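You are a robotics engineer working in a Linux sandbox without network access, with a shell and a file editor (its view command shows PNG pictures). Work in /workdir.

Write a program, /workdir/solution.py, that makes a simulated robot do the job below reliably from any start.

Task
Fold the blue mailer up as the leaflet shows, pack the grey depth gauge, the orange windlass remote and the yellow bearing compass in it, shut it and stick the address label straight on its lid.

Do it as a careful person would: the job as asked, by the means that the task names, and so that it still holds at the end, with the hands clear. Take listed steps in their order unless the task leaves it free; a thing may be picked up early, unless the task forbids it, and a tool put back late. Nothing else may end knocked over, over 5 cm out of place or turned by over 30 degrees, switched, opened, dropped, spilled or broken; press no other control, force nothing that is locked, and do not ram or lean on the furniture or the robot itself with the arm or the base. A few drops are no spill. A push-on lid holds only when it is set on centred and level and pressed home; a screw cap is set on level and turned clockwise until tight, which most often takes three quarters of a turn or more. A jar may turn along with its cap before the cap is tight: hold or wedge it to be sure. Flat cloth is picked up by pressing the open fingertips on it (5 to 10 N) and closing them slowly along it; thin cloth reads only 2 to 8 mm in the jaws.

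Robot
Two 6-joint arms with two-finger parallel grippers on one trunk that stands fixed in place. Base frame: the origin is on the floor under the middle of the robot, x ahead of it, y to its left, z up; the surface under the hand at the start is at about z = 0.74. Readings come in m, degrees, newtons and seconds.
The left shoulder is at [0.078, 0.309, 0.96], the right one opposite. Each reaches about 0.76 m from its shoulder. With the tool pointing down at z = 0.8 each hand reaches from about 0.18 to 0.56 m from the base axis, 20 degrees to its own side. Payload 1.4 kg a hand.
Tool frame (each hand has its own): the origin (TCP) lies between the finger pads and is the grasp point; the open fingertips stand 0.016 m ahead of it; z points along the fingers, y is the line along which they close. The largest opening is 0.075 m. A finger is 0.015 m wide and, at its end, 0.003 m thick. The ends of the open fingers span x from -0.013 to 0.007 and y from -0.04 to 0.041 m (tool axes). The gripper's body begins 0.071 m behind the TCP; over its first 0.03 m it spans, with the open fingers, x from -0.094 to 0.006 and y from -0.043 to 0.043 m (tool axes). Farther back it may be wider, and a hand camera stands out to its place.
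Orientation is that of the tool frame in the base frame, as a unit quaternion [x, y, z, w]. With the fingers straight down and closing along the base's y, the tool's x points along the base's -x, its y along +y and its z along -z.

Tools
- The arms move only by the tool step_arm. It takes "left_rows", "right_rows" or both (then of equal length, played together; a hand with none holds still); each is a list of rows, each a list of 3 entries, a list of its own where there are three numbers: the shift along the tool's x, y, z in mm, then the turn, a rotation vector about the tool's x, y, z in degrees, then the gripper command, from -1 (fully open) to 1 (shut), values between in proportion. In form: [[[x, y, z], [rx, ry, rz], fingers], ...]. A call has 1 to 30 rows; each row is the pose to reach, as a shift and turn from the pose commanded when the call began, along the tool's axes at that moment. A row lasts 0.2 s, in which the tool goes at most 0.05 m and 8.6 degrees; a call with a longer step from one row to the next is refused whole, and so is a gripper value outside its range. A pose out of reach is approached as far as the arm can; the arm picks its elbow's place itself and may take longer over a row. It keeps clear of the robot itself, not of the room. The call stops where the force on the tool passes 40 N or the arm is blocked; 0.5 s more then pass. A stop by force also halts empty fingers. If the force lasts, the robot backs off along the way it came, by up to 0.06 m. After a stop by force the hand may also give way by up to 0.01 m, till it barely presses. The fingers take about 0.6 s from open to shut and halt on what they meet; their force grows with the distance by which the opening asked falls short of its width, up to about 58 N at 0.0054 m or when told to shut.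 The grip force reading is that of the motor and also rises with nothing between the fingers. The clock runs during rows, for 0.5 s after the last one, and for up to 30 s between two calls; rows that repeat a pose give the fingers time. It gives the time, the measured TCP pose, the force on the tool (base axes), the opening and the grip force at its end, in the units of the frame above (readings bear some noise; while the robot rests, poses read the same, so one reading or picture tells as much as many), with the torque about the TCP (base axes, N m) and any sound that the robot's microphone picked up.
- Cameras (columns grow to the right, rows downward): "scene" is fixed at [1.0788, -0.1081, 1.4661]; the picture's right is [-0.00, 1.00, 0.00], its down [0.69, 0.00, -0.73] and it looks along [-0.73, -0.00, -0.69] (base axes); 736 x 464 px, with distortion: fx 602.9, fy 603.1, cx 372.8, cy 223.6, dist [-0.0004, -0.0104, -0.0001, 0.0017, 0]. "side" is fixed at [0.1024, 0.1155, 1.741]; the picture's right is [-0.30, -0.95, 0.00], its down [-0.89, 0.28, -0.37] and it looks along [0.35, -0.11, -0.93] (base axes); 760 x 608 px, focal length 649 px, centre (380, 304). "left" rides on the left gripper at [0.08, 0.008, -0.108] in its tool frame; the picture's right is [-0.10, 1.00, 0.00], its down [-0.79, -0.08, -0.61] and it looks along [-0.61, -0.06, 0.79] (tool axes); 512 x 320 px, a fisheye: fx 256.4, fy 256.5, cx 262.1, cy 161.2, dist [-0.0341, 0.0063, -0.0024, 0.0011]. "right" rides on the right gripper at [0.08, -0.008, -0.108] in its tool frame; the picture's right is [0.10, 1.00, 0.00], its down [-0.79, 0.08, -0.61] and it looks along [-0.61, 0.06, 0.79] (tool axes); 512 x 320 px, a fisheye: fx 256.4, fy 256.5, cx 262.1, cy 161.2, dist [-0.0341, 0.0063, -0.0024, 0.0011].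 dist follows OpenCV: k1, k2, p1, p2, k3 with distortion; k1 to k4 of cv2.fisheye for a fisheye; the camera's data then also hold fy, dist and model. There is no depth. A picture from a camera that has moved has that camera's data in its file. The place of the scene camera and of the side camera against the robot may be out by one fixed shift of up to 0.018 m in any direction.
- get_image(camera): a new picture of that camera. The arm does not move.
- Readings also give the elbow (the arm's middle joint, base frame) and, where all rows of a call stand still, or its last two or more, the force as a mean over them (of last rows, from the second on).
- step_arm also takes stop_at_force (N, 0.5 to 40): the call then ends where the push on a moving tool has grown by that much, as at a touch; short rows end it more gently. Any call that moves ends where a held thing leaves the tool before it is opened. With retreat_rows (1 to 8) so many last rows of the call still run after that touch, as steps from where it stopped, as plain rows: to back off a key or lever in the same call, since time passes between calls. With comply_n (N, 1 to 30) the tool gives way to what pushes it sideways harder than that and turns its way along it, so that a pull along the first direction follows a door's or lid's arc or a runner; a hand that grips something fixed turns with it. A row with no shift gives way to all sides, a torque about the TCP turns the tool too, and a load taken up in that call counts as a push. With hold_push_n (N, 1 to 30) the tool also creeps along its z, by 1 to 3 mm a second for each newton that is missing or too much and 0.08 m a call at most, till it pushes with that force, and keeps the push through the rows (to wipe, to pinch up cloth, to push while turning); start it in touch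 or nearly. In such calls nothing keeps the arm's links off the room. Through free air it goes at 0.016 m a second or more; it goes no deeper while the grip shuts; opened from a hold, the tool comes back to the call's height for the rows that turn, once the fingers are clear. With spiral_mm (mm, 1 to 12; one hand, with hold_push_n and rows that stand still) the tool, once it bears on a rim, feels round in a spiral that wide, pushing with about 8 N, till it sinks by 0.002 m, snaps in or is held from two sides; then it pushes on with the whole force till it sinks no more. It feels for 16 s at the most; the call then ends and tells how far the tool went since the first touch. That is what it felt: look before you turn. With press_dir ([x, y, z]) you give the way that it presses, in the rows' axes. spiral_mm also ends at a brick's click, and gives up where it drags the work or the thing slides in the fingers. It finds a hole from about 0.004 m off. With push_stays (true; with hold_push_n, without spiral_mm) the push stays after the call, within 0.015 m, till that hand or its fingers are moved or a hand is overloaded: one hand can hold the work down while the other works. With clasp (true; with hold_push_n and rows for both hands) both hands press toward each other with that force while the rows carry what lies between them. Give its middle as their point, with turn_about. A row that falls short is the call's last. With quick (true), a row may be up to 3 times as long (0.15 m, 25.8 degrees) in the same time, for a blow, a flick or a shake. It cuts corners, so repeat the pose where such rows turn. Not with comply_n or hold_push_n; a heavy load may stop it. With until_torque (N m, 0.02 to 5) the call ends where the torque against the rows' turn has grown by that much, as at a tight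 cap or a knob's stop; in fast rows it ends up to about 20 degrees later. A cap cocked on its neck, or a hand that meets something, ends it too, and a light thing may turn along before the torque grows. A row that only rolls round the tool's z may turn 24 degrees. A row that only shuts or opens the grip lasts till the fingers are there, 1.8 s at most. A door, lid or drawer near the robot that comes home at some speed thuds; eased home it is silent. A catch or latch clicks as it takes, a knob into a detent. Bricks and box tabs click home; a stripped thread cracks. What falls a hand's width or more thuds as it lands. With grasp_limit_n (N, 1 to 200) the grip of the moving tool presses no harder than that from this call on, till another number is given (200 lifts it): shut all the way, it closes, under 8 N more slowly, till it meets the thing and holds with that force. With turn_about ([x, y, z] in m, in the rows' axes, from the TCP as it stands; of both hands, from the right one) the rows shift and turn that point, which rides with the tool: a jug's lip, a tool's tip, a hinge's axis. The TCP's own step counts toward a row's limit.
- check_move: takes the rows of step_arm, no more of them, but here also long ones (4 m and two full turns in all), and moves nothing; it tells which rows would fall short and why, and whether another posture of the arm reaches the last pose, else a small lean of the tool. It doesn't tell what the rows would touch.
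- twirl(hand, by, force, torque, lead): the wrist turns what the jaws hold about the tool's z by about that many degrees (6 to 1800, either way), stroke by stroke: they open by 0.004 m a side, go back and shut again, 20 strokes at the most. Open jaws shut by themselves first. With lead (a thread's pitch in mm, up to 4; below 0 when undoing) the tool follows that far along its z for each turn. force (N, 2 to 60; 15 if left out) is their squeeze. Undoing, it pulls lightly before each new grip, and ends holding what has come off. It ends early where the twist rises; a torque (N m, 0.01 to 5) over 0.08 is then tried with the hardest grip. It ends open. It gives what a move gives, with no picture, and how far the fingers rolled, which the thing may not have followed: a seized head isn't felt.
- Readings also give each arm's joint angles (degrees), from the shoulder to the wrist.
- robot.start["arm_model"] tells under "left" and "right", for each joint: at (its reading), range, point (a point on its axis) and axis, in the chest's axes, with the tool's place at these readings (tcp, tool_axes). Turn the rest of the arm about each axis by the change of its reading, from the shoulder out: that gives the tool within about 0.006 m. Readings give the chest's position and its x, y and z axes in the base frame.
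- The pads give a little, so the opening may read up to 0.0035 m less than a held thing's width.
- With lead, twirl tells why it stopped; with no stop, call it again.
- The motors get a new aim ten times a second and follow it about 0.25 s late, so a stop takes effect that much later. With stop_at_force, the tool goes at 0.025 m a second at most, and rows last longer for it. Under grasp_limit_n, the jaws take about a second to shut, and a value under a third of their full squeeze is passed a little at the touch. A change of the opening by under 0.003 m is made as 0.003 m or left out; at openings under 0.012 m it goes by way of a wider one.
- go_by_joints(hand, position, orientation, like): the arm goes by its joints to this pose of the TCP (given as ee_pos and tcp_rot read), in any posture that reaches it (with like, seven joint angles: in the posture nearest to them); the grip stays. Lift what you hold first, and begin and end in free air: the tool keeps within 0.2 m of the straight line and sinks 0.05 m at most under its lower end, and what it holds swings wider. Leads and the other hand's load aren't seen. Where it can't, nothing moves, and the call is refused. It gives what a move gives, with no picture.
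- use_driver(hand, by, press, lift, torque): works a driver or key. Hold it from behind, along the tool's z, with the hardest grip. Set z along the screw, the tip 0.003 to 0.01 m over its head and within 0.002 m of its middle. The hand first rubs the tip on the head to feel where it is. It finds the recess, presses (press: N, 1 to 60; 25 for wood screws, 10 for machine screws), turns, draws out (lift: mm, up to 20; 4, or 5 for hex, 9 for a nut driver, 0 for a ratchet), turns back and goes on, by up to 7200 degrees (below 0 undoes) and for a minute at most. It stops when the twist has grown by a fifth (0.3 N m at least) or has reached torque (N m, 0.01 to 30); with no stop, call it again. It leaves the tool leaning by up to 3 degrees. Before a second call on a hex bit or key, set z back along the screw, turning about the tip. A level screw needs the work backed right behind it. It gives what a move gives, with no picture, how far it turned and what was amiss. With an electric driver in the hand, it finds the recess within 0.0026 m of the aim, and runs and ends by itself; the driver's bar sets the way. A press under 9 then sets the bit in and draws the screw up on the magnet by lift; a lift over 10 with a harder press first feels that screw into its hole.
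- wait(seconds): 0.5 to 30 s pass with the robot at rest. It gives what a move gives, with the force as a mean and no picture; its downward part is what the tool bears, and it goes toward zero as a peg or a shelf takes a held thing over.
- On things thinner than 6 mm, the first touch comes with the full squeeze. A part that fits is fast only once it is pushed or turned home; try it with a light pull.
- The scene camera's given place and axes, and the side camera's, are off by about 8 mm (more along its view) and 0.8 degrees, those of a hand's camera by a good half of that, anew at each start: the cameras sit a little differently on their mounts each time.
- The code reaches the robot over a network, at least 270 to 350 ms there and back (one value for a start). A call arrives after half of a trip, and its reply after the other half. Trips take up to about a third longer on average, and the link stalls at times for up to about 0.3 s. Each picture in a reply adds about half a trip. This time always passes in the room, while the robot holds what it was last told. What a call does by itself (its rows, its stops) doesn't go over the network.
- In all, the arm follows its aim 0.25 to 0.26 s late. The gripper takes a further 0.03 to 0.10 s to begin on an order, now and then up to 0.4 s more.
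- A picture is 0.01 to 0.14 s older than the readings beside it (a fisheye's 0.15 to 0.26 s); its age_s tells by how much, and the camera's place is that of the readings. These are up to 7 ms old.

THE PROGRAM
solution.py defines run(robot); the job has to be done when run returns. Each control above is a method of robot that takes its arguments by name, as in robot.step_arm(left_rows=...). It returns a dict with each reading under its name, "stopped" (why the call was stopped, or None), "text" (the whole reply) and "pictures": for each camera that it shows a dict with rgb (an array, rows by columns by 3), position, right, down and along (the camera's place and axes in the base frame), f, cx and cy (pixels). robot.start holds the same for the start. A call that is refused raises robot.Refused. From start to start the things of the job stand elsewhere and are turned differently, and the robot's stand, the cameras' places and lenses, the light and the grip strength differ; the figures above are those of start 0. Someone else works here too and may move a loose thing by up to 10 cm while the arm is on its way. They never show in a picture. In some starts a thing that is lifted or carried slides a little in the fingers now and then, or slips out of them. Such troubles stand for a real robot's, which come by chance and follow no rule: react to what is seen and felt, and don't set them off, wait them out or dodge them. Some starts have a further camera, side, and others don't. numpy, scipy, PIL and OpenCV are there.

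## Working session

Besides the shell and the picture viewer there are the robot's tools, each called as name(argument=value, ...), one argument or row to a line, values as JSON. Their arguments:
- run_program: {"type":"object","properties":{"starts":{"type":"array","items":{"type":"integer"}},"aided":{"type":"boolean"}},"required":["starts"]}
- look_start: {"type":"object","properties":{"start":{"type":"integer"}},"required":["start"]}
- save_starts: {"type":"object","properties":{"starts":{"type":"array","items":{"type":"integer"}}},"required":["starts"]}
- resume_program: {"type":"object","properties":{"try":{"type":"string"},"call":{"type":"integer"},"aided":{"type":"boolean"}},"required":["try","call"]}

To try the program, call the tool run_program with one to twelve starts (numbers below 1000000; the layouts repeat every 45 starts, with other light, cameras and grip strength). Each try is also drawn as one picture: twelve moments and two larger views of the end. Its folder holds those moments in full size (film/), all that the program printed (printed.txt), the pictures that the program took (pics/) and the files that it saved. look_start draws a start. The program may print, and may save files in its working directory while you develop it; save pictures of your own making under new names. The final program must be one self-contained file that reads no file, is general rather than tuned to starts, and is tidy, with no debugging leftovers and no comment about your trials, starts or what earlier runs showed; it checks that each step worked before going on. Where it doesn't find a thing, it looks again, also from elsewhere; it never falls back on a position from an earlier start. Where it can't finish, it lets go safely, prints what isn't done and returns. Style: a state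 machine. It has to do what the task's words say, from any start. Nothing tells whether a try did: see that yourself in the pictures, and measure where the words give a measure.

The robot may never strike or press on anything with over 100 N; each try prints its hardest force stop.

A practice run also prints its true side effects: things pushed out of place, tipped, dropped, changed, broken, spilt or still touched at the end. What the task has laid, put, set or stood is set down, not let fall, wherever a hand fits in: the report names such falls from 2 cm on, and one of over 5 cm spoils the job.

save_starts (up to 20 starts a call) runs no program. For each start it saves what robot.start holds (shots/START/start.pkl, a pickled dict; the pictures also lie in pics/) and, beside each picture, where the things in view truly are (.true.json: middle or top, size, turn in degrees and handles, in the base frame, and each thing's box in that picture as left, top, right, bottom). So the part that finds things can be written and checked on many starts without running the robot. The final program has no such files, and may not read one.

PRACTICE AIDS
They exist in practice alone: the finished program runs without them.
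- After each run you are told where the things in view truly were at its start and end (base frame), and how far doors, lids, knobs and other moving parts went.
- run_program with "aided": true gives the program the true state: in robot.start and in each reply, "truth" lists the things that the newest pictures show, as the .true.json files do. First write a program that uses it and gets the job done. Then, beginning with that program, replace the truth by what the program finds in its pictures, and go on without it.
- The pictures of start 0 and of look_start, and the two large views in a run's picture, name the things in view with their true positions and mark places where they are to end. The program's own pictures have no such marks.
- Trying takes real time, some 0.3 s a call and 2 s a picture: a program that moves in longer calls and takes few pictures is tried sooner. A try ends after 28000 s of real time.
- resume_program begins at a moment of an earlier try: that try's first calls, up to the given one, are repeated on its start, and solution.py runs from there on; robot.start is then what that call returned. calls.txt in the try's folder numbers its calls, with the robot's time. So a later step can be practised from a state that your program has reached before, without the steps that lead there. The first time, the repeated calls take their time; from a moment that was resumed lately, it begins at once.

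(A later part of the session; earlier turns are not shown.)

```bash
cd /workdir/dev; cat p50_work.py p55_flap.py
```

```text
# ---------------------------------------------------------------- moving about and watching the mailer

def level_doubt(place, metres, degrees):
    return free_twists(place[:3, 3], (metres, metres, 0), (0, 0, degrees))


def merit(margins, liking):
    least = margins.min(-1)
    return np.minimum(least, 0.9) + 0.3 * np.clip(margins, -3, 1.6).mean(-1) + liking * np.clip(least + 0.5, 0, 1)


class Manoeuvre:
    """Named lists of steps, and further margins and a liking by which to choose among such manoeuvres.

    snug is by how much less than the usual margin it may come near the card, and alone is how many of its steps
    are over before the other hand comes to help.
    """

    def __init__(self, margins=(), liking=0.0, snug=0.0, alone=0, **parts):
        self.parts, self.margins, self.liking, self.snug, self.alone = parts, margins, liking, snug, alone

    def __getitem__(self, name):
        return self.parts[name]

    @property
    def steps(self):
        """The steps that are to be checked for room."""
        return [step for part in self.parts.values() for step in part if step.card is not None]


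class Errand:
    """What a hand is to do: build makes the manoeuvre from numbers within bounds, for the things as then known."""

    def __init__(self, hand, build, bounds, numbers=None, margin=None):
        self.hand, self.build, self.bounds, self.numbers, self.margin = hand, build, bounds, numbers, margin

    def __call__(self):
        return self.build(*self.numbers)


class Workplace:
    """The robot, the room and the mailer as they are known, and the ways to move among them and look again."""

    def __init__(self, robot):
        self.motion = Motion(robot)
        self.arms = self.motion.arms
        self.eyes = Eyes(self.motion)
        self.room = Room()
        self.random = np.random.default_rng(0)
        self.mailer = None

    def posture(self, hand):
        arm = self.arms[hand]
        return Posture(arm, arm.joints_at(arm.goal), max(arm.opening, arm.grip), arm.load)

    def sweep(self, errand):
        """All the room that an arm takes on an errand, as one posture."""
        manoeuvre = errand()
        arm, steps = self.arms[errand.hand], manoeuvre.steps[manoeuvre.alone:]
        posture = Posture(arm, np.array([arm.true.solve(step.pose)[0] for step in steps]),
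                          np.array([step.opening for step in steps]))
        keep = np.r_[0:len(FINGERS):3, len(FINGERS):posture.balls.shape[1]]
        posture.balls, posture.told = posture.balls[:, keep].reshape(-1, 4), posture.told[:, keep].reshape(-1, 4)
        return posture

    def margins(self, hand, manoeuvre, other=None, moved=np.eye(4)):
        """[try, margin]: the least margins of a stack of manoeuvres, were they moved along with the mailer."""
        arm, steps = self.arms[hand], [step.moved(moved) for step in manoeuvre.steps]
        solved = [arm.true.solve(step.pose) for step in steps]
        reach = np.min([np.minimum(joint_margin(joints) + 4, stretch - 3) for joints, stretch in solved], 0) / 10
        least = np.full(reach.shape + (6,), 2.0)
        least[:, 0] = reach
        near = reach >= min(0, np.median(reach))
        least[~near, 1:], moved = -3, np.broadcast_to(moved, reach.shape + (4, 4))[near]
        for step, (joints, _) in zip(steps, solved):
            load = step.yielding(arm.true.frames(joints))
            posture = Posture(arm, joints[near], np.broadcast_to(step.opening, reach.shape)[near], load[near])
            least[near] = np.minimum(least[near], self.room.margins(posture, step.card.frames(), other, step.touch, moved))
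        least[:, 5] += manoeuvre.snug
        return np.column_stack([least] + [np.broadcast_to(margin, reach.shape) for margin in manoeuvre.margins])

    def plan(self, errand, other=None):
        """The errand with its best numbers and its least margin; other is the posture to keep clear of."""
        def rate(tries):
            manoeuvre = errand.build(*tries.T)
            return merit(self.margins(errand.hand, manoeuvre, other), manoeuvre.liking)

        best = optimise(rate, *zip(*errand.bounds), self.random)[0]
        return Errand(errand.hand, errand.build, errand.bounds, best,
                      self.margins(errand.hand, errand.build(*best[:, None]), other).min())

    def travel(self, hand, pose, opening, held=None, settle=True):
        """Takes a hand through free air to a pose; held is what it carries, as balls in the tool's frame."""
        arm = self.arms[hand]
        if arm.adrift:
            self.motion.anchor(hand)
        way, angle = apart(arm.meant, pose)
        if way > 0.12 or angle > 25:
            arm.seen = np.zeros(6)
        route = self.room.route(arm, arm.true.solve(pose)[0], max(opening, arm.opening), self.mailer.frames(),
                                self.posture(OTHER[hand]), held)
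        if route is None:
            raise Setback(f'no free way for the {hand} hand')
        self.motion.move(hand, [Step(arm.true.tool(joints), opening) for joints in route])
        if settle:
            self.motion.settle([hand])

    @staticmethod
    def berth(hand):
        """Where a hand waits, its camera toward the mailer."""
        return frame(leaning(-70 * SIDE[hand], 0, -10), (0.31, 0.36 * SIDE[hand], 0.97))

    def parked(self, hand):
        return Posture(self.arms[hand], self.arms[hand].true.solve(self.berth(hand))[0], OPEN)

    def park(self, hand):
        arm = self.arms[hand]
        if apart(arm.meant, self.berth(hand))[0] > 0.02:
            self.travel(hand, self.berth(hand), arm.grip if arm.grip > 0.005 else 0.02, settle=False)

    def gaze(self, hand, point, worth):
        """A view from where a hand's camera looks at a point, if there is room; worth rates the views that it could have."""
        arm = self.arms[hand]
        yaw, about_x, about_y, distance, up = self.random.uniform((-180, -50, -50, 0.17, 36), (180, 50, 40, 0.34, 58), (2000, 5)).T
        rotation = leaning(yaw, about_x, about_y)
        way = turned(rotation, turned(turn(Y, -up), Z))
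        poses = tool_at(rotation, point - scaled(way, distance), CAMERA)
        margins = self.margins(hand, Manoeuvre(hover=[Step(poses, 0.03, card=self.mailer)]), self.posture(OTHER[hand])).min(1)
        poses = poses[(margins > 1.2) & (way[:, 2] < -0.4)][:50]
        if len(poses):
            ways = abs(arm.true.solve(poses)[0] - arm.joints).sum(1)
            best = np.argmax([worth(self.eyes.imagine(hand, pose)) for pose in poses] * (1 - ways / 1500))
            self.travel(hand, poses[best], 0.03, settle=False)
        return self.eyes.view(hand)

    def behold(self, hand, point, bearing=-Z):
        """A view of a point that nothing of the mailer hides, if it can be along the given bearing."""
        card = self.mailer.frames()
        return self.gaze(hand, point, lambda view: (2 + unit(point - view.eye) @ bearing) * (
            1 if first_hits(card, point + 0.005 * Z, view.eye[None])[0][0] > 1 else 0.1))

    def look(self, views, metres=0.003, degrees=1.0, doubts=(), ranges=()):
        """Fits the mailer to the views. It is taken to be that near to where it was, and its folds within their doubts;
        but it may have been moved farther, and the folds that have ranges may be anywhere within them."""
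        doubts = dict.fromkeys(NAMES[1:], 0.7) | dict.fromkeys(ranges, 7) | dict(doubts)

        def fitted(mailer, wider=1.0):
            return Fit(mailer, views, level_doubt(mailer.place, wider * metres, wider * degrees), doubts)

        fit = fitted(self.mailer)
        if fit.quality < 0.6:
            other = fitted(seek(views, self.mailer, 0.12, 40, {}, self.random), 2)
            fit = other if other.quality > fit.quality + 0.1 else fit
        if len(ranges) > 2:
            other = fitted(seek(views, fit.mailer, 0.003, 1, ranges, self.random))
            fit = other if other.score > fit.score + 20 else fit
        for name, (low, high) in dict(ranges).items():
            first = fit.mailer.folds[name]
            others = [fitted(fit.mailer.folded({name: angle})) for angle in np.arange(low, high + 1, 19) if abs(angle - first) > 9]
            fit = max([fit] + [other for other in others if other.shows(name) and other.score > fit.score + 20],
                      key=lambda other: other.score)
        if fit.quality < 0.35:
            raise Setback('the mailer is not where it was')
        self.eyes.learn(fit)
        self.mailer = fit.mailer.folded({name: self.mailer.folds[name] for name in ranges if not fit.shows(name)})
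        return fit

    def measure(self, hands, ranges):
        """Finds the angles of creases within their ranges, from further places where the first views do not tell."""
        views = self.eyes.views(hands[0], 'scene')
        for attempt in range(2 + len(ranges)):
            fit = self.look(views, 0.005, 2, ranges=ranges)
            unclear = [name for name in ranges if not fit.shows(name)]
            if not unclear or attempt > len(ranges):
                return unclear
            name, frames = unclear[attempt % len(unclear)], self.mailer.frames()
            flap = Flap(self.mailer, name)
            views.append(self.gaze(hands[attempt % len(hands)], flap.point(flap.middle, flap.length / 2), lambda view: (
                insight(view, frames, name) * min(min(size(view.eye - old.eye), 0.15) for old in views))))

    def sights_of(self, hand, count):
        """Joint angles from which a hand's camera looks at the blank."""
        yaw, about_x, about_y, u, v, height = self.random.uniform(
            (-180, -45, -40, -0.08, -0.06, 0.18), (180, 45, 35, 0.16, 0.14, 0.3), (60 * count, 6)).T
        rotation = leaning(yaw, about_x, about_y)
        gaze = turned(rotation, (-0.61, 0, 0.79))
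        eye = carry(self.mailer.place, vector(u, SIDE[hand] * v, 0)) + scaled(gaze, height / gaze[:, 2])
        joints, stretch = self.arms[hand].true.solve(tool_at(rotation, eye, CAMERA))
        good = (gaze[:, 2] < -0.6) & (rotation[:, 2, 2] < -0.6) & (np.minimum(joint_margin(joints), stretch) > 8)
        return joints[good][:count]

    def next_sights(self, seen):
        """For both hands at once: the sights most unlike those so far that a straight move leads to."""
        card, choices = self.mailer.frames(), []
        starts = {hand: arm.joints_at(arm.goal) for hand, arm in self.arms.items()}
        for pair in zip(*(self.sights_of(hand, 400) for hand in SIDE)):
            ends = dict(zip(SIDE, pair))
            postures = {hand: Posture(self.arms[hand], np.linspace(starts[hand], ends[hand], 16), OPEN) for hand in SIDE}
            margins = np.min([self.room.margins(postures[hand], card, postures[OTHER[hand]])[:, 1:].min(1)
                              for hand in SIDE], 0)
            if margins[-1] > 1.6 and margins.min() > min(1.6, margins[0] - 0.1):
                novelty = sum(min([80.0] + [size(ends[hand] - old[hand]) for old in seen]) for hand in SIDE)
                choices.append((novelty - 0.25 * max(abs(ends[hand] - starts[hand]).sum() for hand in SIDE), ends))
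                if len(choices) == 6:
                    break
        if not choices:
            raise Setback('no free place to look at the blank from')
        return max(choices, key=lambda choice: choice[0])[1]

    def find_blank(self):
        """Finds the flat blank with the fixed cameras, and keeps the hands well away from what stands round it."""
        views = self.eyes.views(*self.eyes.fixed)
        place = search(views, BLANK, TABLE, 0.006, 4)[0]
        fit = Fit(Mailer(place), views, level_doubt(place, 0.012, 2.5), {})
        if fit.quality < 0.35:
            raise Setback('the flat mailer is not to be seen')
        self.mailer, middle = fit.mailer, on_table(spot_of(fit.mailer.place) * (1, 1, 0))
        self.room.add('leaflet', middle @ shift(0.32, 0, 0) @ LEAFLET_BOX, (0.1, 0.35, 0.16))
        self.room.add('board', middle, (0.5, 0.2, 0.015))
        self.room.add('basket', middle @ shift(0.15, 0.5, 0), (0.35, 0.32, 0.1))
        self.room.add('feeder', middle @ shift(0.15, -0.42, 0), (0.35, 0.26, 0.09))

    def calibrate(self):
        """Looks at the flat blank from many sides with both hands, to learn where the hands truly are."""
        before, seen, views = self.eyes.view('scene'), [], []
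        for _ in range(8):
            seen.append(self.next_sights(seen))
            self.motion.play({hand: [Step(arm.true.tool(seen[-1][hand]), OPEN)] * 2 for hand, arm in self.arms.items()},
                             speed=0.035)
            views += self.eyes.views(*SIDE)
        for hand in SIDE:
            self.park(hand)
        views += self.eyes.views(*self.eyes.fixed)
        before.slack = before.slack[:, :0]
        after = copy.copy(self.eyes.last['scene'])
        after.slack = before.slack
        way, angle = apart(*(Fit(self.mailer, [view], level_doubt(self.mailer.place, 0.02, 4), {}, rounds=11).mailer.place
                             for view in (before, after)))
        if way > 0.004 or angle > 1.2:
            raise Setback('the blank has moved')
        self.mailer = Mailer(self.eyes.calibrate(self.mailer.place, views))


# ---------------------------------------------------------------- ways to fold a flap
# Each of these builds a manoeuvre from a few numbers, or a stack of manoeuvres from arrays of them.

FINGER_RIM = np.array([(x, side * np.interp(-z, (-0.016, 0, 0.03, 0.055), (0.0025, 0.004, 0.012, 0.022)), z)
                       for z in np.arange(TIP, -0.05, -0.003) for x in (0.007, z - 0.021) for side in (1, -1)])
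CREASE_MOMENTS = (0.6, 1.1)


def depth_inside(name, points, way=None):
    """How far points of the flat blank lie inside a panel, or how far it is from them to its outline along a way."""
    bounds = BOUNDS[NAMES.index(name)]
    bounds = bounds[size(bounds[:, :2]) > 0]
    depths = bounds[:, 2] - points[..., :2] @ bounds[:, :2].T
    if way is not None:
        depths = depths / np.maximum(way[..., :2] @ bounds[:, :2].T, 0.01)
    return depths.min(-1)


class Flap:
    """A panel's own frame: x runs out from its crease, y along the crease, z out of its inner face."""

    def __init__(self, mailer, name):
        _, point, axis, outline = PANELS[name]
        self.flat = frame(np.array([cross(Z, axis), -axis, Z]).T, point)
        self.frame, self.name = mailer.panel(name) @ self.flat, name
        self.axes, self.run = self.frame[:3, :3], -axis.sum()
        own = (outline - point[:2]) @ self.flat[:2, :2]
        self.length, self.moment = own[:, 0].max(), CREASE_MOMENTS[abs(axis).argmax()] * np.ptp(own[:, 1])
        self.middle = self.run * own[:, 1].mean()

    def point(self, along, out, up=0.0):
        """along is the blank's u or v, whichever runs along the crease."""
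        return carry(self.frame, vector(out, self.run * along, up))

    def folding(self, degrees):
        """The motion of the flap when it is folded further."""
        return hinge(self.frame[:3, 3], -self.axes[:, 1], degrees)

    def inside(self, along, out, way=None):
        return depth_inside(self.name, carry(self.flat, vector(out, self.run * along, 0)),
                            None if way is None else turned(self.flat, way))


def corner(lean):
    """The x of the fingertip's corner that leads when the tool leans about its y."""
    return 0.0005 - 0.0055 * np.tanh(lean / 3)


def sign(x):
    return np.where(x < 0, -1.0, 1.0)


def backed_off(pose, distance):
    return pose @ shift(0, 0, -distance)


def edge_pinch(mailer, name, along, flip, lean, top):
    """Lifts a flap by top degrees: one fingertip bears down on its crease while the other squeezes its edge."""
    flap, flip, press, rest = Flap(mailer.folded({name: 0}), name), sign(flip), 17, mailer.folds[name]
    span = flap.length * math.cos(math.radians(rest)) + 0.004
    touch = [n for n in NAMES if CARRIED[NAMES.index(n), NAMES.index(name)]]

    def step(angle=0, out=0.0, tilt=0, height=0.0, force=0.0, share=0.0, told=None, card=None, opening=span):
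        rotation = flap.axes @ turn(Y, math.degrees(CARD / span) + tilt) @ leaning(-90 * flip, 0, lean)
        foot = flap.point(along, opening - 0.005 + out, height - CARD / 2)
        pose = flap.folding(angle) @ tool_at(rotation, foot, vector(corner(lean), flip * opening / 2, TIP))
        at = carry(pose, vector(corner(lean), flip * opening * (share - 0.5), TIP))
        return Step(pose, opening, -force * Z, at, card, touch, told)

    if rest < 3:
        hover = step(0, 0.005, 3, 0.015, card=mailer)
        land = [step(0, 0.005, 3), step(0, 0.005, 3, 0, 2, 1), step(0, -0.001, 3, 0, 0.5, 1), step(force=3, share=0.5),
                step(force=press, share=0.15, card=mailer)]
    else:
        wide = min(span + 0.01, OPEN)
        hover = step(height=0.015 + flap.length * math.sin(math.radians(rest)), card=mailer, opening=wide)
        land = [step(0, 0, -2, 0.002, opening=wide), step(0, 0, -2, 0.002, press, card=mailer, opening=wide)]
    return Manoeuvre(
        liking=top / 60 - (lean / 50) ** 2, hover=[hover], land=land,
        squeeze=[step(force=press, share=0.15 * (rest < 3), told=span / 2)] * 3,
        lift=[step(top * k / 12, force=press, told=span / 2, card=mailer if k % 6 == 0 else None) for k in range(1, 13)],
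        leave=[step(top, force=press / 2, told=OPEN), step(top, told=OPEN, card=mailer),
               step(top, height=0.035 + 0.6 * flap.length * math.sin(math.radians(rest)), told=OPEN, card=mailer)])


def springs_to(top):
    """Where a crease comes to rest after it was held at top degrees for a while."""
    return 0.59 * top - 4


def bending(mailer, *legs):
    """The mailer's states on the way through these folds, each with the share of its full moment that each crease has."""
    rest, most, now, states = dict(mailer.folds), dict(mailer.folds), mailer.folds, []
    for leg in legs:
        count = 1 + int(max(abs(angle - now[name]) for name, angle in leg.items()) / 24)
        for share in np.arange(1, count + 1) / count:
            state = mailer.folded(now | {name: now[name] + share * (angle - now[name]) for name, angle in leg.items()})
            for name, angle in state.folds.items():
                most[name] = max(most[name], angle)
                rest[name] = min(max(rest[name], springs_to(most[name])), angle)
                state.efforts[name] = (angle - rest[name]) / 42
            states.append(state)
        now = states[-1].folds
    return states


def crank(mailer, name, creases, fold, ease, press, along, out, slant, flip, gap=0.022):
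    """Takes a flap by its faces and leads it through the states of fold and of ease, bearing down meanwhile.

    creases are those that bend, from the flap inward; the last one takes the downward push.
    """
    first, touch, heading = Flap(mailer, name), [name], turn(Z, slant)
    depth = np.clip(first.inside(along, out, heading[..., 0]), 0, 0.06)
    held = tool_at(heading @ turn(Y, 90) @ leaning(90 * sign(flip)), vector(out, first.run * along, 0))

    def step(state, loaded=True, opening=CARD, told=0, back=0.0):
        pose = Flap(state, name).frame @ backed_off(held, back)
        if not loaded:
            return Step(pose, opening, card=state, touch=touch, told=told)
        outer, root = Flap(state, creases[0]), Flap(state, creases[-1])
        at, foot = (f.point((pose[..., :3, 3] - f.frame[:3, 3]) @ f.axes[:, 1] * f.run, 0) for f in (outer, root))
        own, inner = (state.efforts[f.name] * f.moment for f in (outer, root))
        down = -press * max(state.efforts.values()) * Z
        return Step(pose, opening, (inner - own) / root.length * root.axes[:, 2] + down, at, state, touch, told,
                    cross(foot - at, down) - own * outer.axes[:, 1])

    last = (fold + ease)[-1]
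    return Manoeuvre(
        margins=[(first.inside(along, out) - 0.008) / 0.005, (0.045 - depth) / 0.015],
        hover=[Step(first.frame @ backed_off(held, depth + 0.014), gap, card=mailer)],
        enter=[step(mailer, False, gap, gap)], shut=[Step(first.frame @ held, CARD, told=0)] * 2,
        work=[step(state) for state in fold], ease=[step(state) for state in ease],
        leave=[step(last, False, gap, gap, back) for back in (0, 0, depth + 0.016)])


def bearing(flap, rotation, along, depth, clear=0.0):
    """The pose in which the shut fingers bear on a flap's edge or outer face, where they touch, and a margin."""
    local = flap.axes.T @ rotation
    past = local[..., 2, 2] < 0
    down = unit(vector(np.where(past, local[..., 0, 2], -1), 0, local[..., 2, 2] * past))
    away = vector(np.maximum(-down[..., 2], 1e-3), 0, np.minimum(down[..., 0], -0.05))
    tip = vector(flap.length, flap.run * along, 0) + scaled(down, depth)
    rim = (FINGER_RIM - (0, 0, TIP)) @ np.swapaxes(local, -1, -2) + tip[..., None, :]
    needed = np.minimum((-CARD / 2 - rim[..., 2]) / away[..., 2:], (flap.length - rim[..., 0]) / away[..., :1]).max(-1)
    pose = flap.frame @ tool_at(local, tip + scaled(away, needed + clear))
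    contact = flap.point(along, flap.length - depth * np.clip(local[..., 2, 2] * 4, 0, 1))
    return pose, contact, np.minimum((-away[..., 2] - 0.3) / 0.35, (0.02 - needed) / 0.008)


def crease_force(state, name, crease, contact):
    """The force at a point of a panel that just bends a crease."""
    flap, root = Flap(state, name), Flap(state, crease)
    lever = (contact - root.frame[:3, 3]) @ flap.axes[:, 0]
    return scaled(flap.axes[:, 2], root.moment / np.maximum(lever, 0.02))


def push(states, name, along, depth, *angles):
    """Folds a flap through the states with the shut fingers; angles are those of the tool at the start and end.

    The front wall grows stiffer toward the end, where it bends its flat ears back against the side walls.
    """
    begin, end, touch, margins = np.array(angles[:3]), np.array(angles[3:]), [name], []
    folds = [state.folds[name] for state in states]

    def step(state, clear=0.0, effort=0.0):
        share = (state.folds[name] - folds[0]) / (max(folds) - folds[0])
        rotation = states[0].place[:3, :3] @ leaning(*(begin + share * (end - begin)))
        pose, contact, margin = bearing(Flap(state, name), rotation, along, depth, clear)
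        margins.append(margin)
        return Step(pose, 0, effort * crease_force(state, name, name, contact), contact, state, touch)

    enter, leave = step(states[0], 0.006), step(states[-1], 0.008)
    fold = [step(state, 0, min(1, (angle - folds[0]) / 28) + (name == 'front') * max(0, angle - 135) / 7)
            for state, angle in zip(states[:-1], folds)]
    ease = [step(state, 0, (state.folds[name] - folds[-1]) / (max(folds) - folds[-1]))
            for state in states[-3::-1] if state.folds[name] > folds[-1]]
    return Manoeuvre(
        margins=[np.min(margins, 0)], liking=-(abs(end - begin).sum(0) / 300) ** 2,
        hover=[Step(backed_off(enter.pose, depth + 0.014), 0, card=states[0], touch=touch)], enter=[enter], fold=fold,
        leave=ease + [leave, Step(backed_off(leave.pose, depth + 0.016), 0, card=states[-1], touch=touch)])


def roll(mailer, side, along, depth, yaw, first_tilt, first_lean, lean, seat):
    """Raises a side wall by its inner wall, rolls that over the ears and presses its tabs home with the palm."""
    outer, top, inner = touch = [side + part for part in (' outer', ' top', ' inner')]
    flip, margins, base = SIDE[side], [], Flap(mailer.folded({outer: 0}), outer)
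    rest, out, tilt = np.array([mailer.folds[name] for name in touch]), 0.04, 26

    def state(folds):
        return mailer.folded(dict(zip(touch, np.maximum(folds, rest))))

    def raising(folds, share, effort, clear=0.0):
        card = state(folds)
        rotation = (base.axes @ turn(Y, first_tilt + share * (tilt - first_tilt))
                    @ leaning(-90 * flip + yaw * (1 - share), 0, first_lean + share * (lean - first_lean)))
        flap = Flap(card, inner)
        pose, contact, margin = bearing(flap, rotation, along, depth + share * (flap.length - out - depth), clear)
        margins.append(margin)
        return Step(pose, 0, effort * crease_force(card, inner, outer, contact), contact, card, touch)

    def rolling(folds, tilt, opening=None, crease=inner, told=None):
        card = state(folds)
        rotation = base.axes @ turn(Y, tilt) @ leaning(-90 * flip, 0, lean)
        contact = Flap(card, inner).point(along, out, -CARD / 2 - 0.0015)
        force = crease_force(card, inner, crease, contact)
        if opening is None:
            opening = (CARD / 2 - (contact - base.frame[:3, 3]) @ base.axes[:, 0]) / math.cos(math.radians(tilt)) - 0.0015
            force = force * Z
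        pose = tool_at(rotation, contact, vector(corner(lean), -flip * (opening / 2 + 0.0015), TIP))
        return Step(pose, opening, force, contact, card, touch, told)

    def seating(above, force=0.0, cant=0.0, opening=0.016, card=None):
        ridge = base.point(seat, -0.0034, 0.0685 + above)
        pose = tool_at(base.axes @ turn(Y, -cant) @ leaning(-90 * flip, 0, -46), ridge, (0.006, 0, -0.071))
        return Step(pose, opening, -force * Z, ridge, card, touch)

    enter, home = raising((0, 0, 0), 0, 0, 0.006), state((90, 90, 90))
    lift = [raising(folds, share, effort) for folds, share, effort in (
        ((0, 0, 0), 0, 0), ((7, 3, rest[2] + 4), 0.1, 0.7), ((18, 6, rest[2] + 8), 0.25, 1), ((32, 8, 28), 0.5, 1),
        ((48, 8, 30), 0.8, 1), ((64, 8, 30), 1, 1))]
    return Manoeuvre(
        margins=[np.min(margins, 0)], liking=-((lean + 25) / 60) ** 2 - (yaw / 90) ** 2, snug=0.6,
        hover=[Step(backed_off(enter.pose, depth + 0.014), 0, card=mailer, touch=touch)], enter=[enter], lift=lift,
        spread=[rolling((66, 8, 30), tilt, opening, outer) for opening in np.linspace(0, OPEN, 6)],
        stand=[rolling(folds, tilt, OPEN, outer) for folds in ((80, 8, 30), (90, 10, 36), (90, 10, 48))],
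        over=[rolling((90, 10, 62), tilt, OPEN), rolling((90, 10, 76), tilt, 0.064), rolling((90, 10, 88), tilt)],
        down=[rolling(folds, less) for folds, less in (((90, 10, 102), 22), ((90, 14, 116), 17), ((90, 26, 122), 11),
                                                        ((90, 42, 122), 4))],
        lean=[seating(0.014, card=home), seating(0.01, 0, 7)],
        seat=[seating(0.003, 4, 8), seating(0, 12, 8), seating(0, 20, 8, card=home)],
        rock=[step for cant in (13, 15, 17, 17) for step in (seating(0, 22, 5, 0.021), seating(0, 22, 5), seating(0, 22, cant))],
        leave=[seating(0.006), seating(0.006, opening=0.024), seating(0.075, opening=0.024, card=home)])


def bear_down(states, press, u, v, yaw, lean, opening=0.04):
    """Holds the mailer down with both fingertips on one of the panels that lie flat through all the states."""
    flat = np.all([state.frames()[:, 2, 2] > 0.99 for state in states], 0)
    panels = [name for name in ('floor', 'back', 'lid', 'left outer', 'right outer') if flat[NAMES.index(name)]]
    pose = states[0].place @ tool_at(leaning(yaw, 0, lean), vector(u, v, CARD), vector(corner(lean), 0, TIP))
    across = turned(turn(Z, yaw), Y)[..., :2] * (opening / 2 + 0.002)
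    tips = vector(u, v) + np.array([across, -across])
    inside = np.max([depth_inside(name, tips).min(0) for name in panels], 0)
    return Manoeuvre(
        margins=[(inside - 0.003) / 0.006], liking=-0.1 * (abs(v) > 0.1),
        hover=[Step(shift(0, 0, 0.025) @ pose, opening, card=states[0])], enter=[Step(pose, opening)], shut=[],
        work=[Step(pose, opening, -press * Z, card=state, touch=panels) for state in states],
        leave=[Step(pose, opening), Step(shift(0, 0, 0.025) @ pose, opening, card=states[-1])])


def wall_grip(states, side, press, along, depth, lean, flip):
    """Takes the mailer by a finished wall, and carries it or holds it down through the states."""
    first, last = states[0], states[-1]
    if side == 'front':
        touch, thick, yaw, spot = [side], CARD, 0, vector(-0.0625, along, 0.07 - depth)
    else:
        touch = [side + part for part in (' outer', ' top', ' inner', ' front ear', ' back ear')]
        thick, yaw, spot = 0.0095, 90, vector(along, SIDE[side] * 0.1, 0.07 - depth)
    held = tool_at(leaning(yaw + 90 * sign(flip), 0, lean), spot)

    def step(card, opening=thick, told=0, up=0.0, down=0.0):
        return Step(card.place @ shift(0, 0, up) @ held, opening, -down * Z, None, card, touch, told)

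    return Manoeuvre(
        liking=-(lean / 60) ** 2,
        hover=[step(first, 0.03, 0.03, depth + 0.02)], enter=[step(first, 0.03, 0.03)], shut=[step(first)] * 2,
        work=[step(state, down=press) for state in states],
        leave=[step(last), step(last, 0.03, 0.03), step(last, 0.03, 0.03), step(last, 0.03, 0.03, depth + 0.02)])


def stroke(mailer, name, crease, top, end, press, *grip, gap=0.022):
    """Cranks a crease to top degrees by a flap, and eases it back to end."""
    states = bending(mailer, {crease: top}, {crease: end})
    count = 1 + int(np.argmax([state.folds[crease] for state in states]))
    return crank(mailer, name, [crease], states[:count], states[count:], press, *grip, gap=gap)
```

```bash
cd /workdir/dev; cat p56_lid.py p57_pack.py p58_label.py
```

```text
# ---------------------------------------------------------------- ways to close the lid

TUCK_LEVER, LID_LEVER = 0.041, 0.024


def squeeze(states, name, along, out, lean, cant, flip):
    """Folds one of the lid's flaps far over with one fingertip while the other finger lies behind the lid."""
    flip, touch, base = sign(flip), [name, 'lid'], Flap(states[0].folded({name: 0}), name)
    local = turn(Y, cant) @ turn(Z, lean) @ turn(Y, 90) @ leaning(90 * flip)
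    lead = 0.0005 - 0.0055 * np.tanh(local[..., 0, 0] * 20)
    foot = Flap(states[0], 'lid').frame[:3, 3]

    def step(state, clear=0.0, wider=0.0):
        flap, angle = Flap(state, name), state.folds[name]
        contact = flap.point(along, out, -CARD / 2 - clear)
        height = (contact - base.frame[:3, 3]) @ base.axes[:, 2]
        opening = np.maximum((height + CARD / 2 + 0.002) / abs(local[..., 2, 1]) - 0.003 * (angle < 90), 0.006) + wider
        side = flip * (opening / 2 + 0.003 * (angle < 90) - wider / 2)
        pose = tool_at(base.axes @ local, contact, vector(lead, side, TIP))
        way = unit(foot - contact - scaled(Flap(state, 'lid').axes[:, 1], (foot - contact) @ Flap(state, 'lid').axes[:, 1]))
        force = state.efforts[name] * flap.moment / out * math.sin(math.radians(angle)) * (clear == 0)
        return Step(pose, opening, scaled(way if name == 'tuck' else -base.axes[:, 0], force), contact, state, touch)

    first, last = states[0], states[-1]
    free = step(last, 0.001, 0.014)
    return Manoeuvre(
        margins=[(Flap(first, name).inside(along, out) - 0.008) / 0.005], liking=-(cant / 40) ** 2,
        hover=[step(first, 0.022)], enter=[step(first, 0.005)], fold=[step(state) for state in states[1:-1]],
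        leave=[step(last), free, Step(backed_off(free.pose, 0.06), free.opening, card=last, touch=touch)])


def shutting(mailer):
    """The mailer's states while the lid is tipped over, its tuck is bent in, and that is led down behind the front wall."""
    rest, tuck = mailer.folds['tuck'], 111
    states = bending(mailer, {'lid': max(20, mailer.folds['lid'] + 3), 'tuck': rest + 5}, {'lid': 52, 'tuck': rest + 11},
                     {'lid': 53, 'tuck': 82}, {'lid': 53.5, 'tuck': 95}, {'lid': 54, 'tuck': tuck - 3}, {'lid': 55, 'tuck': tuck},
                     *({'lid': angle} for angle in (58, 61, 64, 68)), {'lid': 73, 'tuck': tuck - 3})
    for state in states:
        state.lever = np.interp(state.folds['lid'], (55, 73), (TUCK_LEVER, 0.027))
        lid, flap = Flap(state, 'lid'), Flap(state, 'tuck')
        push = 0.7 * state.efforts['tuck'] * flap.moment / state.lever * flap.axes[:, 2]
        closing = cross(flap.point(0, state.lever) - lid.point(0, 0), push) @ -lid.axes[:, 1]
        state.steadying = max((1.3 * state.efforts['lid'] * lid.moment - closing) / LID_LEVER, 0)
    first = sum(state.folds['tuck'] < rest + 12 for state in states)
    return states[:first], states[first:]


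def lead_tuck(mailer, along, first_tilt, last_tilt, lean, flip):
    """One fingertip on the tuck tips the lid over, bends the tuck in and leads it behind the front wall."""
    tipping, leading = shutting(mailer)

    def step(state, clear=0.0):
        flap = Flap(state, 'tuck')
        tilt = first_tilt + np.interp(state.folds['lid'] + state.folds['tuck'], (50, 150), (0, 1)) * (last_tilt - first_tilt)
        rotation = mailer.place[:3, :3] @ turn(Y, -tilt) @ leaning(90 * sign(flip), 0, lean)
        lever = getattr(state, 'lever', TUCK_LEVER)
        contact = flap.point(along, lever, -CARD / 2 - clear)
        edge = 0.002 * np.clip(4 * rotation[..., 1] @ flap.axes[:, 2], -1, 1)
        force = np.zeros(3) if clear else max(0.7 * state.efforts['tuck'] * flap.moment / lever, 2.0) * flap.axes[:, 2]
        return Step(tool_at(rotation, contact, vector(corner(lean), edge, TIP)), 0, force, contact, state, ['tuck'])

    last = leading[-1]
    return Manoeuvre(
        liking=last_tilt / 100 - (lean / 60) ** 2 - (along / 0.05) ** 2 - (first_tilt / 60) ** 2,
        hover=[step(mailer, 0.02)], enter=[step(mailer, 0.004)], tip=[step(state) for state in tipping],
        lead=[step(state) for state in leading], leave=[step(last, 0.006), step(last, 0.03)], alone=len(tipping) + 1)


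def steady(mailer, along, yaw, about_x, about_y):
    """The other hand bears on the lid close to its hinge, which keeps the mailer from sliding away."""
    tipping, leading = shutting(mailer)
    rotation = mailer.place[:3, :3] @ leaning(yaw, about_x, about_y)

    def step(state, clear=0.0, force=0.0):
        lid = Flap(state, 'lid')
        contact = lid.point(along, LID_LEVER, -CARD / 2 - clear)
        lead = np.tanh(8 * lid.axes[:, 2] @ rotation)
        pose = tool_at(rotation, contact, vector(0.0005 + 0.0055 * lead[..., 0], 0.002 * lead[..., 1], TIP))
        return Step(pose, 0, force * lid.axes[:, 2], contact, state, ['lid', 'back'])

    local = Flap(leading[0], 'lid').axes[:, 2] @ rotation
    shut = [mailer.folded({'lid': angle, 'tuck': 180 - angle}) for angle in (81, 90)]
    return Manoeuvre(
        margins=[(local[..., 2] + local[..., 0] - 0.1) / 0.3, (local[..., 2] - 0.55) / 0.2], liking=local[..., 2],
        hover=[step(tipping[-1], 0.02)], enter=[step(tipping[-1], 0.002)],
        lead=[step(state, 0, state.steadying) for state in leading], hold=[step(leading[-1], 0, 11)],
        press=[step(state, 0, 13) for state in shut], leave=[step(shut[-1]), step(shut[-1], 0.03)])


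# ---------------------------------------------------------------- ways to handle the items

SLOTS = dict(zip(ITEMS, ((0.012, 0.051), (0.006, -0.002), (0.008, -0.056))))


def item_balls(shape):
    """An item as balls in its own frame."""
    (length, width), radius = shape.half - 0.011, 0.012
    return np.array([(x, y, shape.height / 2, radius) for x in np.linspace(-length, length, 4) for y in (-width, 0, width)])


def item_grip(shape, along, lean, flip):
    """The tool's pose in the frame of an item that it holds across its width."""
    return tool_at(leaning(90 - 90 * sign(flip), 0, lean), vector(along, 0, 0.0055), vector(corner(lean), 0, TIP))


def take(mailer, shape, place, grip, askew, tilt):
    """Takes an item up; the jaws may come down askew, and then turn it as they shut."""
    width, middle = 2 * shape.half[1], np.array([0, 0, shape.height / 2])
    slant = np.radians(askew) * (shape.turns > 1)
    chord = width / np.cos(slant) + 0.014 * abs(np.tan(slant))
    opening = np.minimum(chord + 0.016, OPEN)
    pose = place @ frame(turn(Z, askew)) @ hinge(middle, X, tilt) @ grip
    return Manoeuvre(
        margins=[(OPEN - chord) / 0.008], liking=-(slant / 0.6) ** 2 - (tilt / 15) ** 2,
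        hover=[Step(backed_off(pose, 0.04), opening, card=mailer)], enter=[Step(pose, opening, card=mailer)],
        shut=[Step(pose, width, told=0)] * 2,
        lift=[Step(shift(0, 0, 0.01) @ pose, width, told=0), Step(backed_off(shift(0, 0, 0.015) @ pose, 0.03), width, card=mailer, told=0)])


def nudge(mailer, shape, place, face, offset, length, *angles):
    """Pushes an item along and round with the shut fingers; also gives where that should leave it."""
    inward = turned(turn(Z, 90 * np.floor(face)), X)
    half, beside = np.r_[shape.half, 0], cross(Z, inward)
    contact = -inward * half + scaled(beside * half, offset)
    rotation, way, angle = leaning(*angles), turned(place, inward), 0
    rim = (FINGER_RIM - (0, 0, TIP)) @ np.swapaxes(rotation, -1, -2)
    rise = 0.004 - rim[..., 2].min(-1)
    ahead = np.where(rim[..., 2] + rise[..., None] < shape.height + 0.002, (rim * way[..., None, :]).sum(-1), -1).max(-1)
    for _ in range(4):
        lever = turned(turn(Z, angle), contact)
        angle = angle + np.degrees(cross(lever, inward)[..., 2] * length / 4 / (size(half) ** 2 / 3 + size(contact) ** 2))
    after = place @ frame(turn(Z, angle), contact + scaled(inward, length) - turned(turn(Z, angle), contact))

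    def step(on, up=0.0, force=0.0):
        tip = carry(place, contact) + scaled(way, on - ahead) + scaled(Z, rise + up)
        return Step(tool_at(rotation, tip), 0, force * way, card=mailer)

    return after, Manoeuvre(hover=[step(-0.006, 0.026)], enter=[step(-0.006)], work=[step(0), step(length, 0, 0.7)],
                            leave=[step(length - 0.005), step(length - 0.005, 0.03)])


def lay(mailer, shape, place, grip, cant, drop=0.09):
    """Lowers an item to its place, canted about its length, and lets it go."""
    width = 2 * shape.half[1]
    pose = place @ hinge(vector(0, -sign(cant) * shape.half[1], 0), X, cant) @ grip
    free = shift(*(mailer.place[:3, 0] * -0.005)) @ pose
    return Manoeuvre(
        liking=-(cant / 20) ** 2, hover=[Step(shift(0, 0, drop) @ free, width, card=mailer, told=0)],
        lower=[Step(shift(0, 0, up) @ free, width, card=mailer, told=0) for up in (0.05, 0.025)]
        + [Step(shift(0, 0, 0.006) @ pose, width, told=0), Step(pose, width, -2 * Z, told=0)],
        leave=[Step(pose, width + 0.005, card=mailer)] * 2
        + [Step(shift(0, 0, up) @ free, width + 0.005, card=mailer) for up in (0.035, 0.08)])


def fetching(fetch, bring):
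    """A manoeuvre at a loose thing and one at the mailer, as one."""
    for step in fetch.steps:
        step.loose = True
    return Manoeuvre(list(fetch.margins) + list(bring.margins), fetch.liking + bring.liking, **fetch.parts,
                     **{'then ' + part: steps for part, steps in bring.parts.items()})


# ---------------------------------------------------------------- ways to handle the label

LABEL_SPOT, LABEL_HOLD = (0.0, -0.02, 0.0703), -0.035


def label_grip(across, askew, pitch, flip):
    """The tool's pose in the label's frame when it holds the end that stands out from the feeder."""
    rotation = turn(Y, pitch) @ turn(Z, askew) @ turn(Y, -90) @ leaning(90 * sign(flip))
    return tool_at(rotation, vector(LABEL_HOLD, across, 0), (0.001, 0, TIP))


def label_point(pitch):
    """From the label's frame as it lies to its frame once it is free in fingers that are pitched down."""
    return hinge(vector(LABEL_HOLD, 0, 0), Y, pitch)


def peel(mailer, place, across, askew, pitch, flip):
    """Takes the label by its free end and peels it off the feeder."""
    pose, gap = place @ label_grip(across, askew, pitch, flip), 0.02
    margins = [(0.031 - abs(across)) / 0.005, (0.04 + across * np.sign(askew) - 0.03 * abs(np.sin(np.radians(askew)))) / 0.03]
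    lift = [place @ shift(0.1 * length, 0, 0.45 * length) @ inverse(place) @ pose for length in (0.02, 0.05, 0.08)]
    return Manoeuvre(
        margins=margins, hover=[Step(place @ shift(-0.03, 0, 0.03 * np.tan(np.radians(pitch))) @ inverse(place) @ pose, gap, card=mailer)],
        enter=[Step(pose, gap, card=mailer)], shut=[Step(pose, 0)] * 2,
        lift=[Step(up, 0) for up in lift] + [Step(shift(0, 0, 0.035) @ lift[-1], 0, card=mailer)])


def apply_label(mailer, grip, pitch, about, slope):
    """Lays the held label on the lid, far end first, and draws the finger out from under it."""
    spot = mailer.place @ frame(turn(Z, 90 + 90 * sign(about)), LABEL_SPOT)

    def step(share, up, opening=0.0, back=0.0, touch=('lid',)):
        rise, length = np.radians(share * slope), LABEL.half[0] - LABEL_HOLD
        pose = spot @ shift(length * (1 - np.cos(rise)), 0, length * np.sin(rise) + up) @ label_point(slope - pitch) @ grip
        return Step(backed_off(pose, back), opening, card=mailer, touch=touch)

    return Manoeuvre(
        liking=-((slope - 15) / 40) ** 2, hover=[step(1, 0.02, touch=())],
        lower=[step(1, 0.003), step(0.7, 0.003), step(0.4, 0.003), step(0, 0.004)],
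        leave=[step(0, 0.007, 0.008), step(0, 0.001, 0.008, 0.025), step(0, 0.02, 0.008, 0.035, ())])


def dab(mailer, place, flip, lean):
    """Presses a label that lies on the lid down with both fingertips, a finger's width at a time."""
    rotation, opening = leaning(90 + 90 * sign(flip), 0, lean), 0.034

    def step(along, up=0.0, force=0.0, card=None):
        pose = place @ tool_at(rotation, vector(along, 0, up), vector(corner(lean), 0, TIP))
        return Step(pose, opening, -force * Z, card=card, touch=['lid'])

    spots = np.linspace(-0.038, 0.038, 8)
    return Manoeuvre(
        liking=-(lean / 20) ** 2, hover=[step(spots[0], 0.02, card=mailer)],
        work=[s for along in spots for s in (step(along, 0.006), step(along), step(along, 0, 6), step(along, 0, 6),
                                             step(along), step(along, 0.006))],
        leave=[step(spots[-1], 0.006, card=mailer), step(spots[-1], 0.04)])
```

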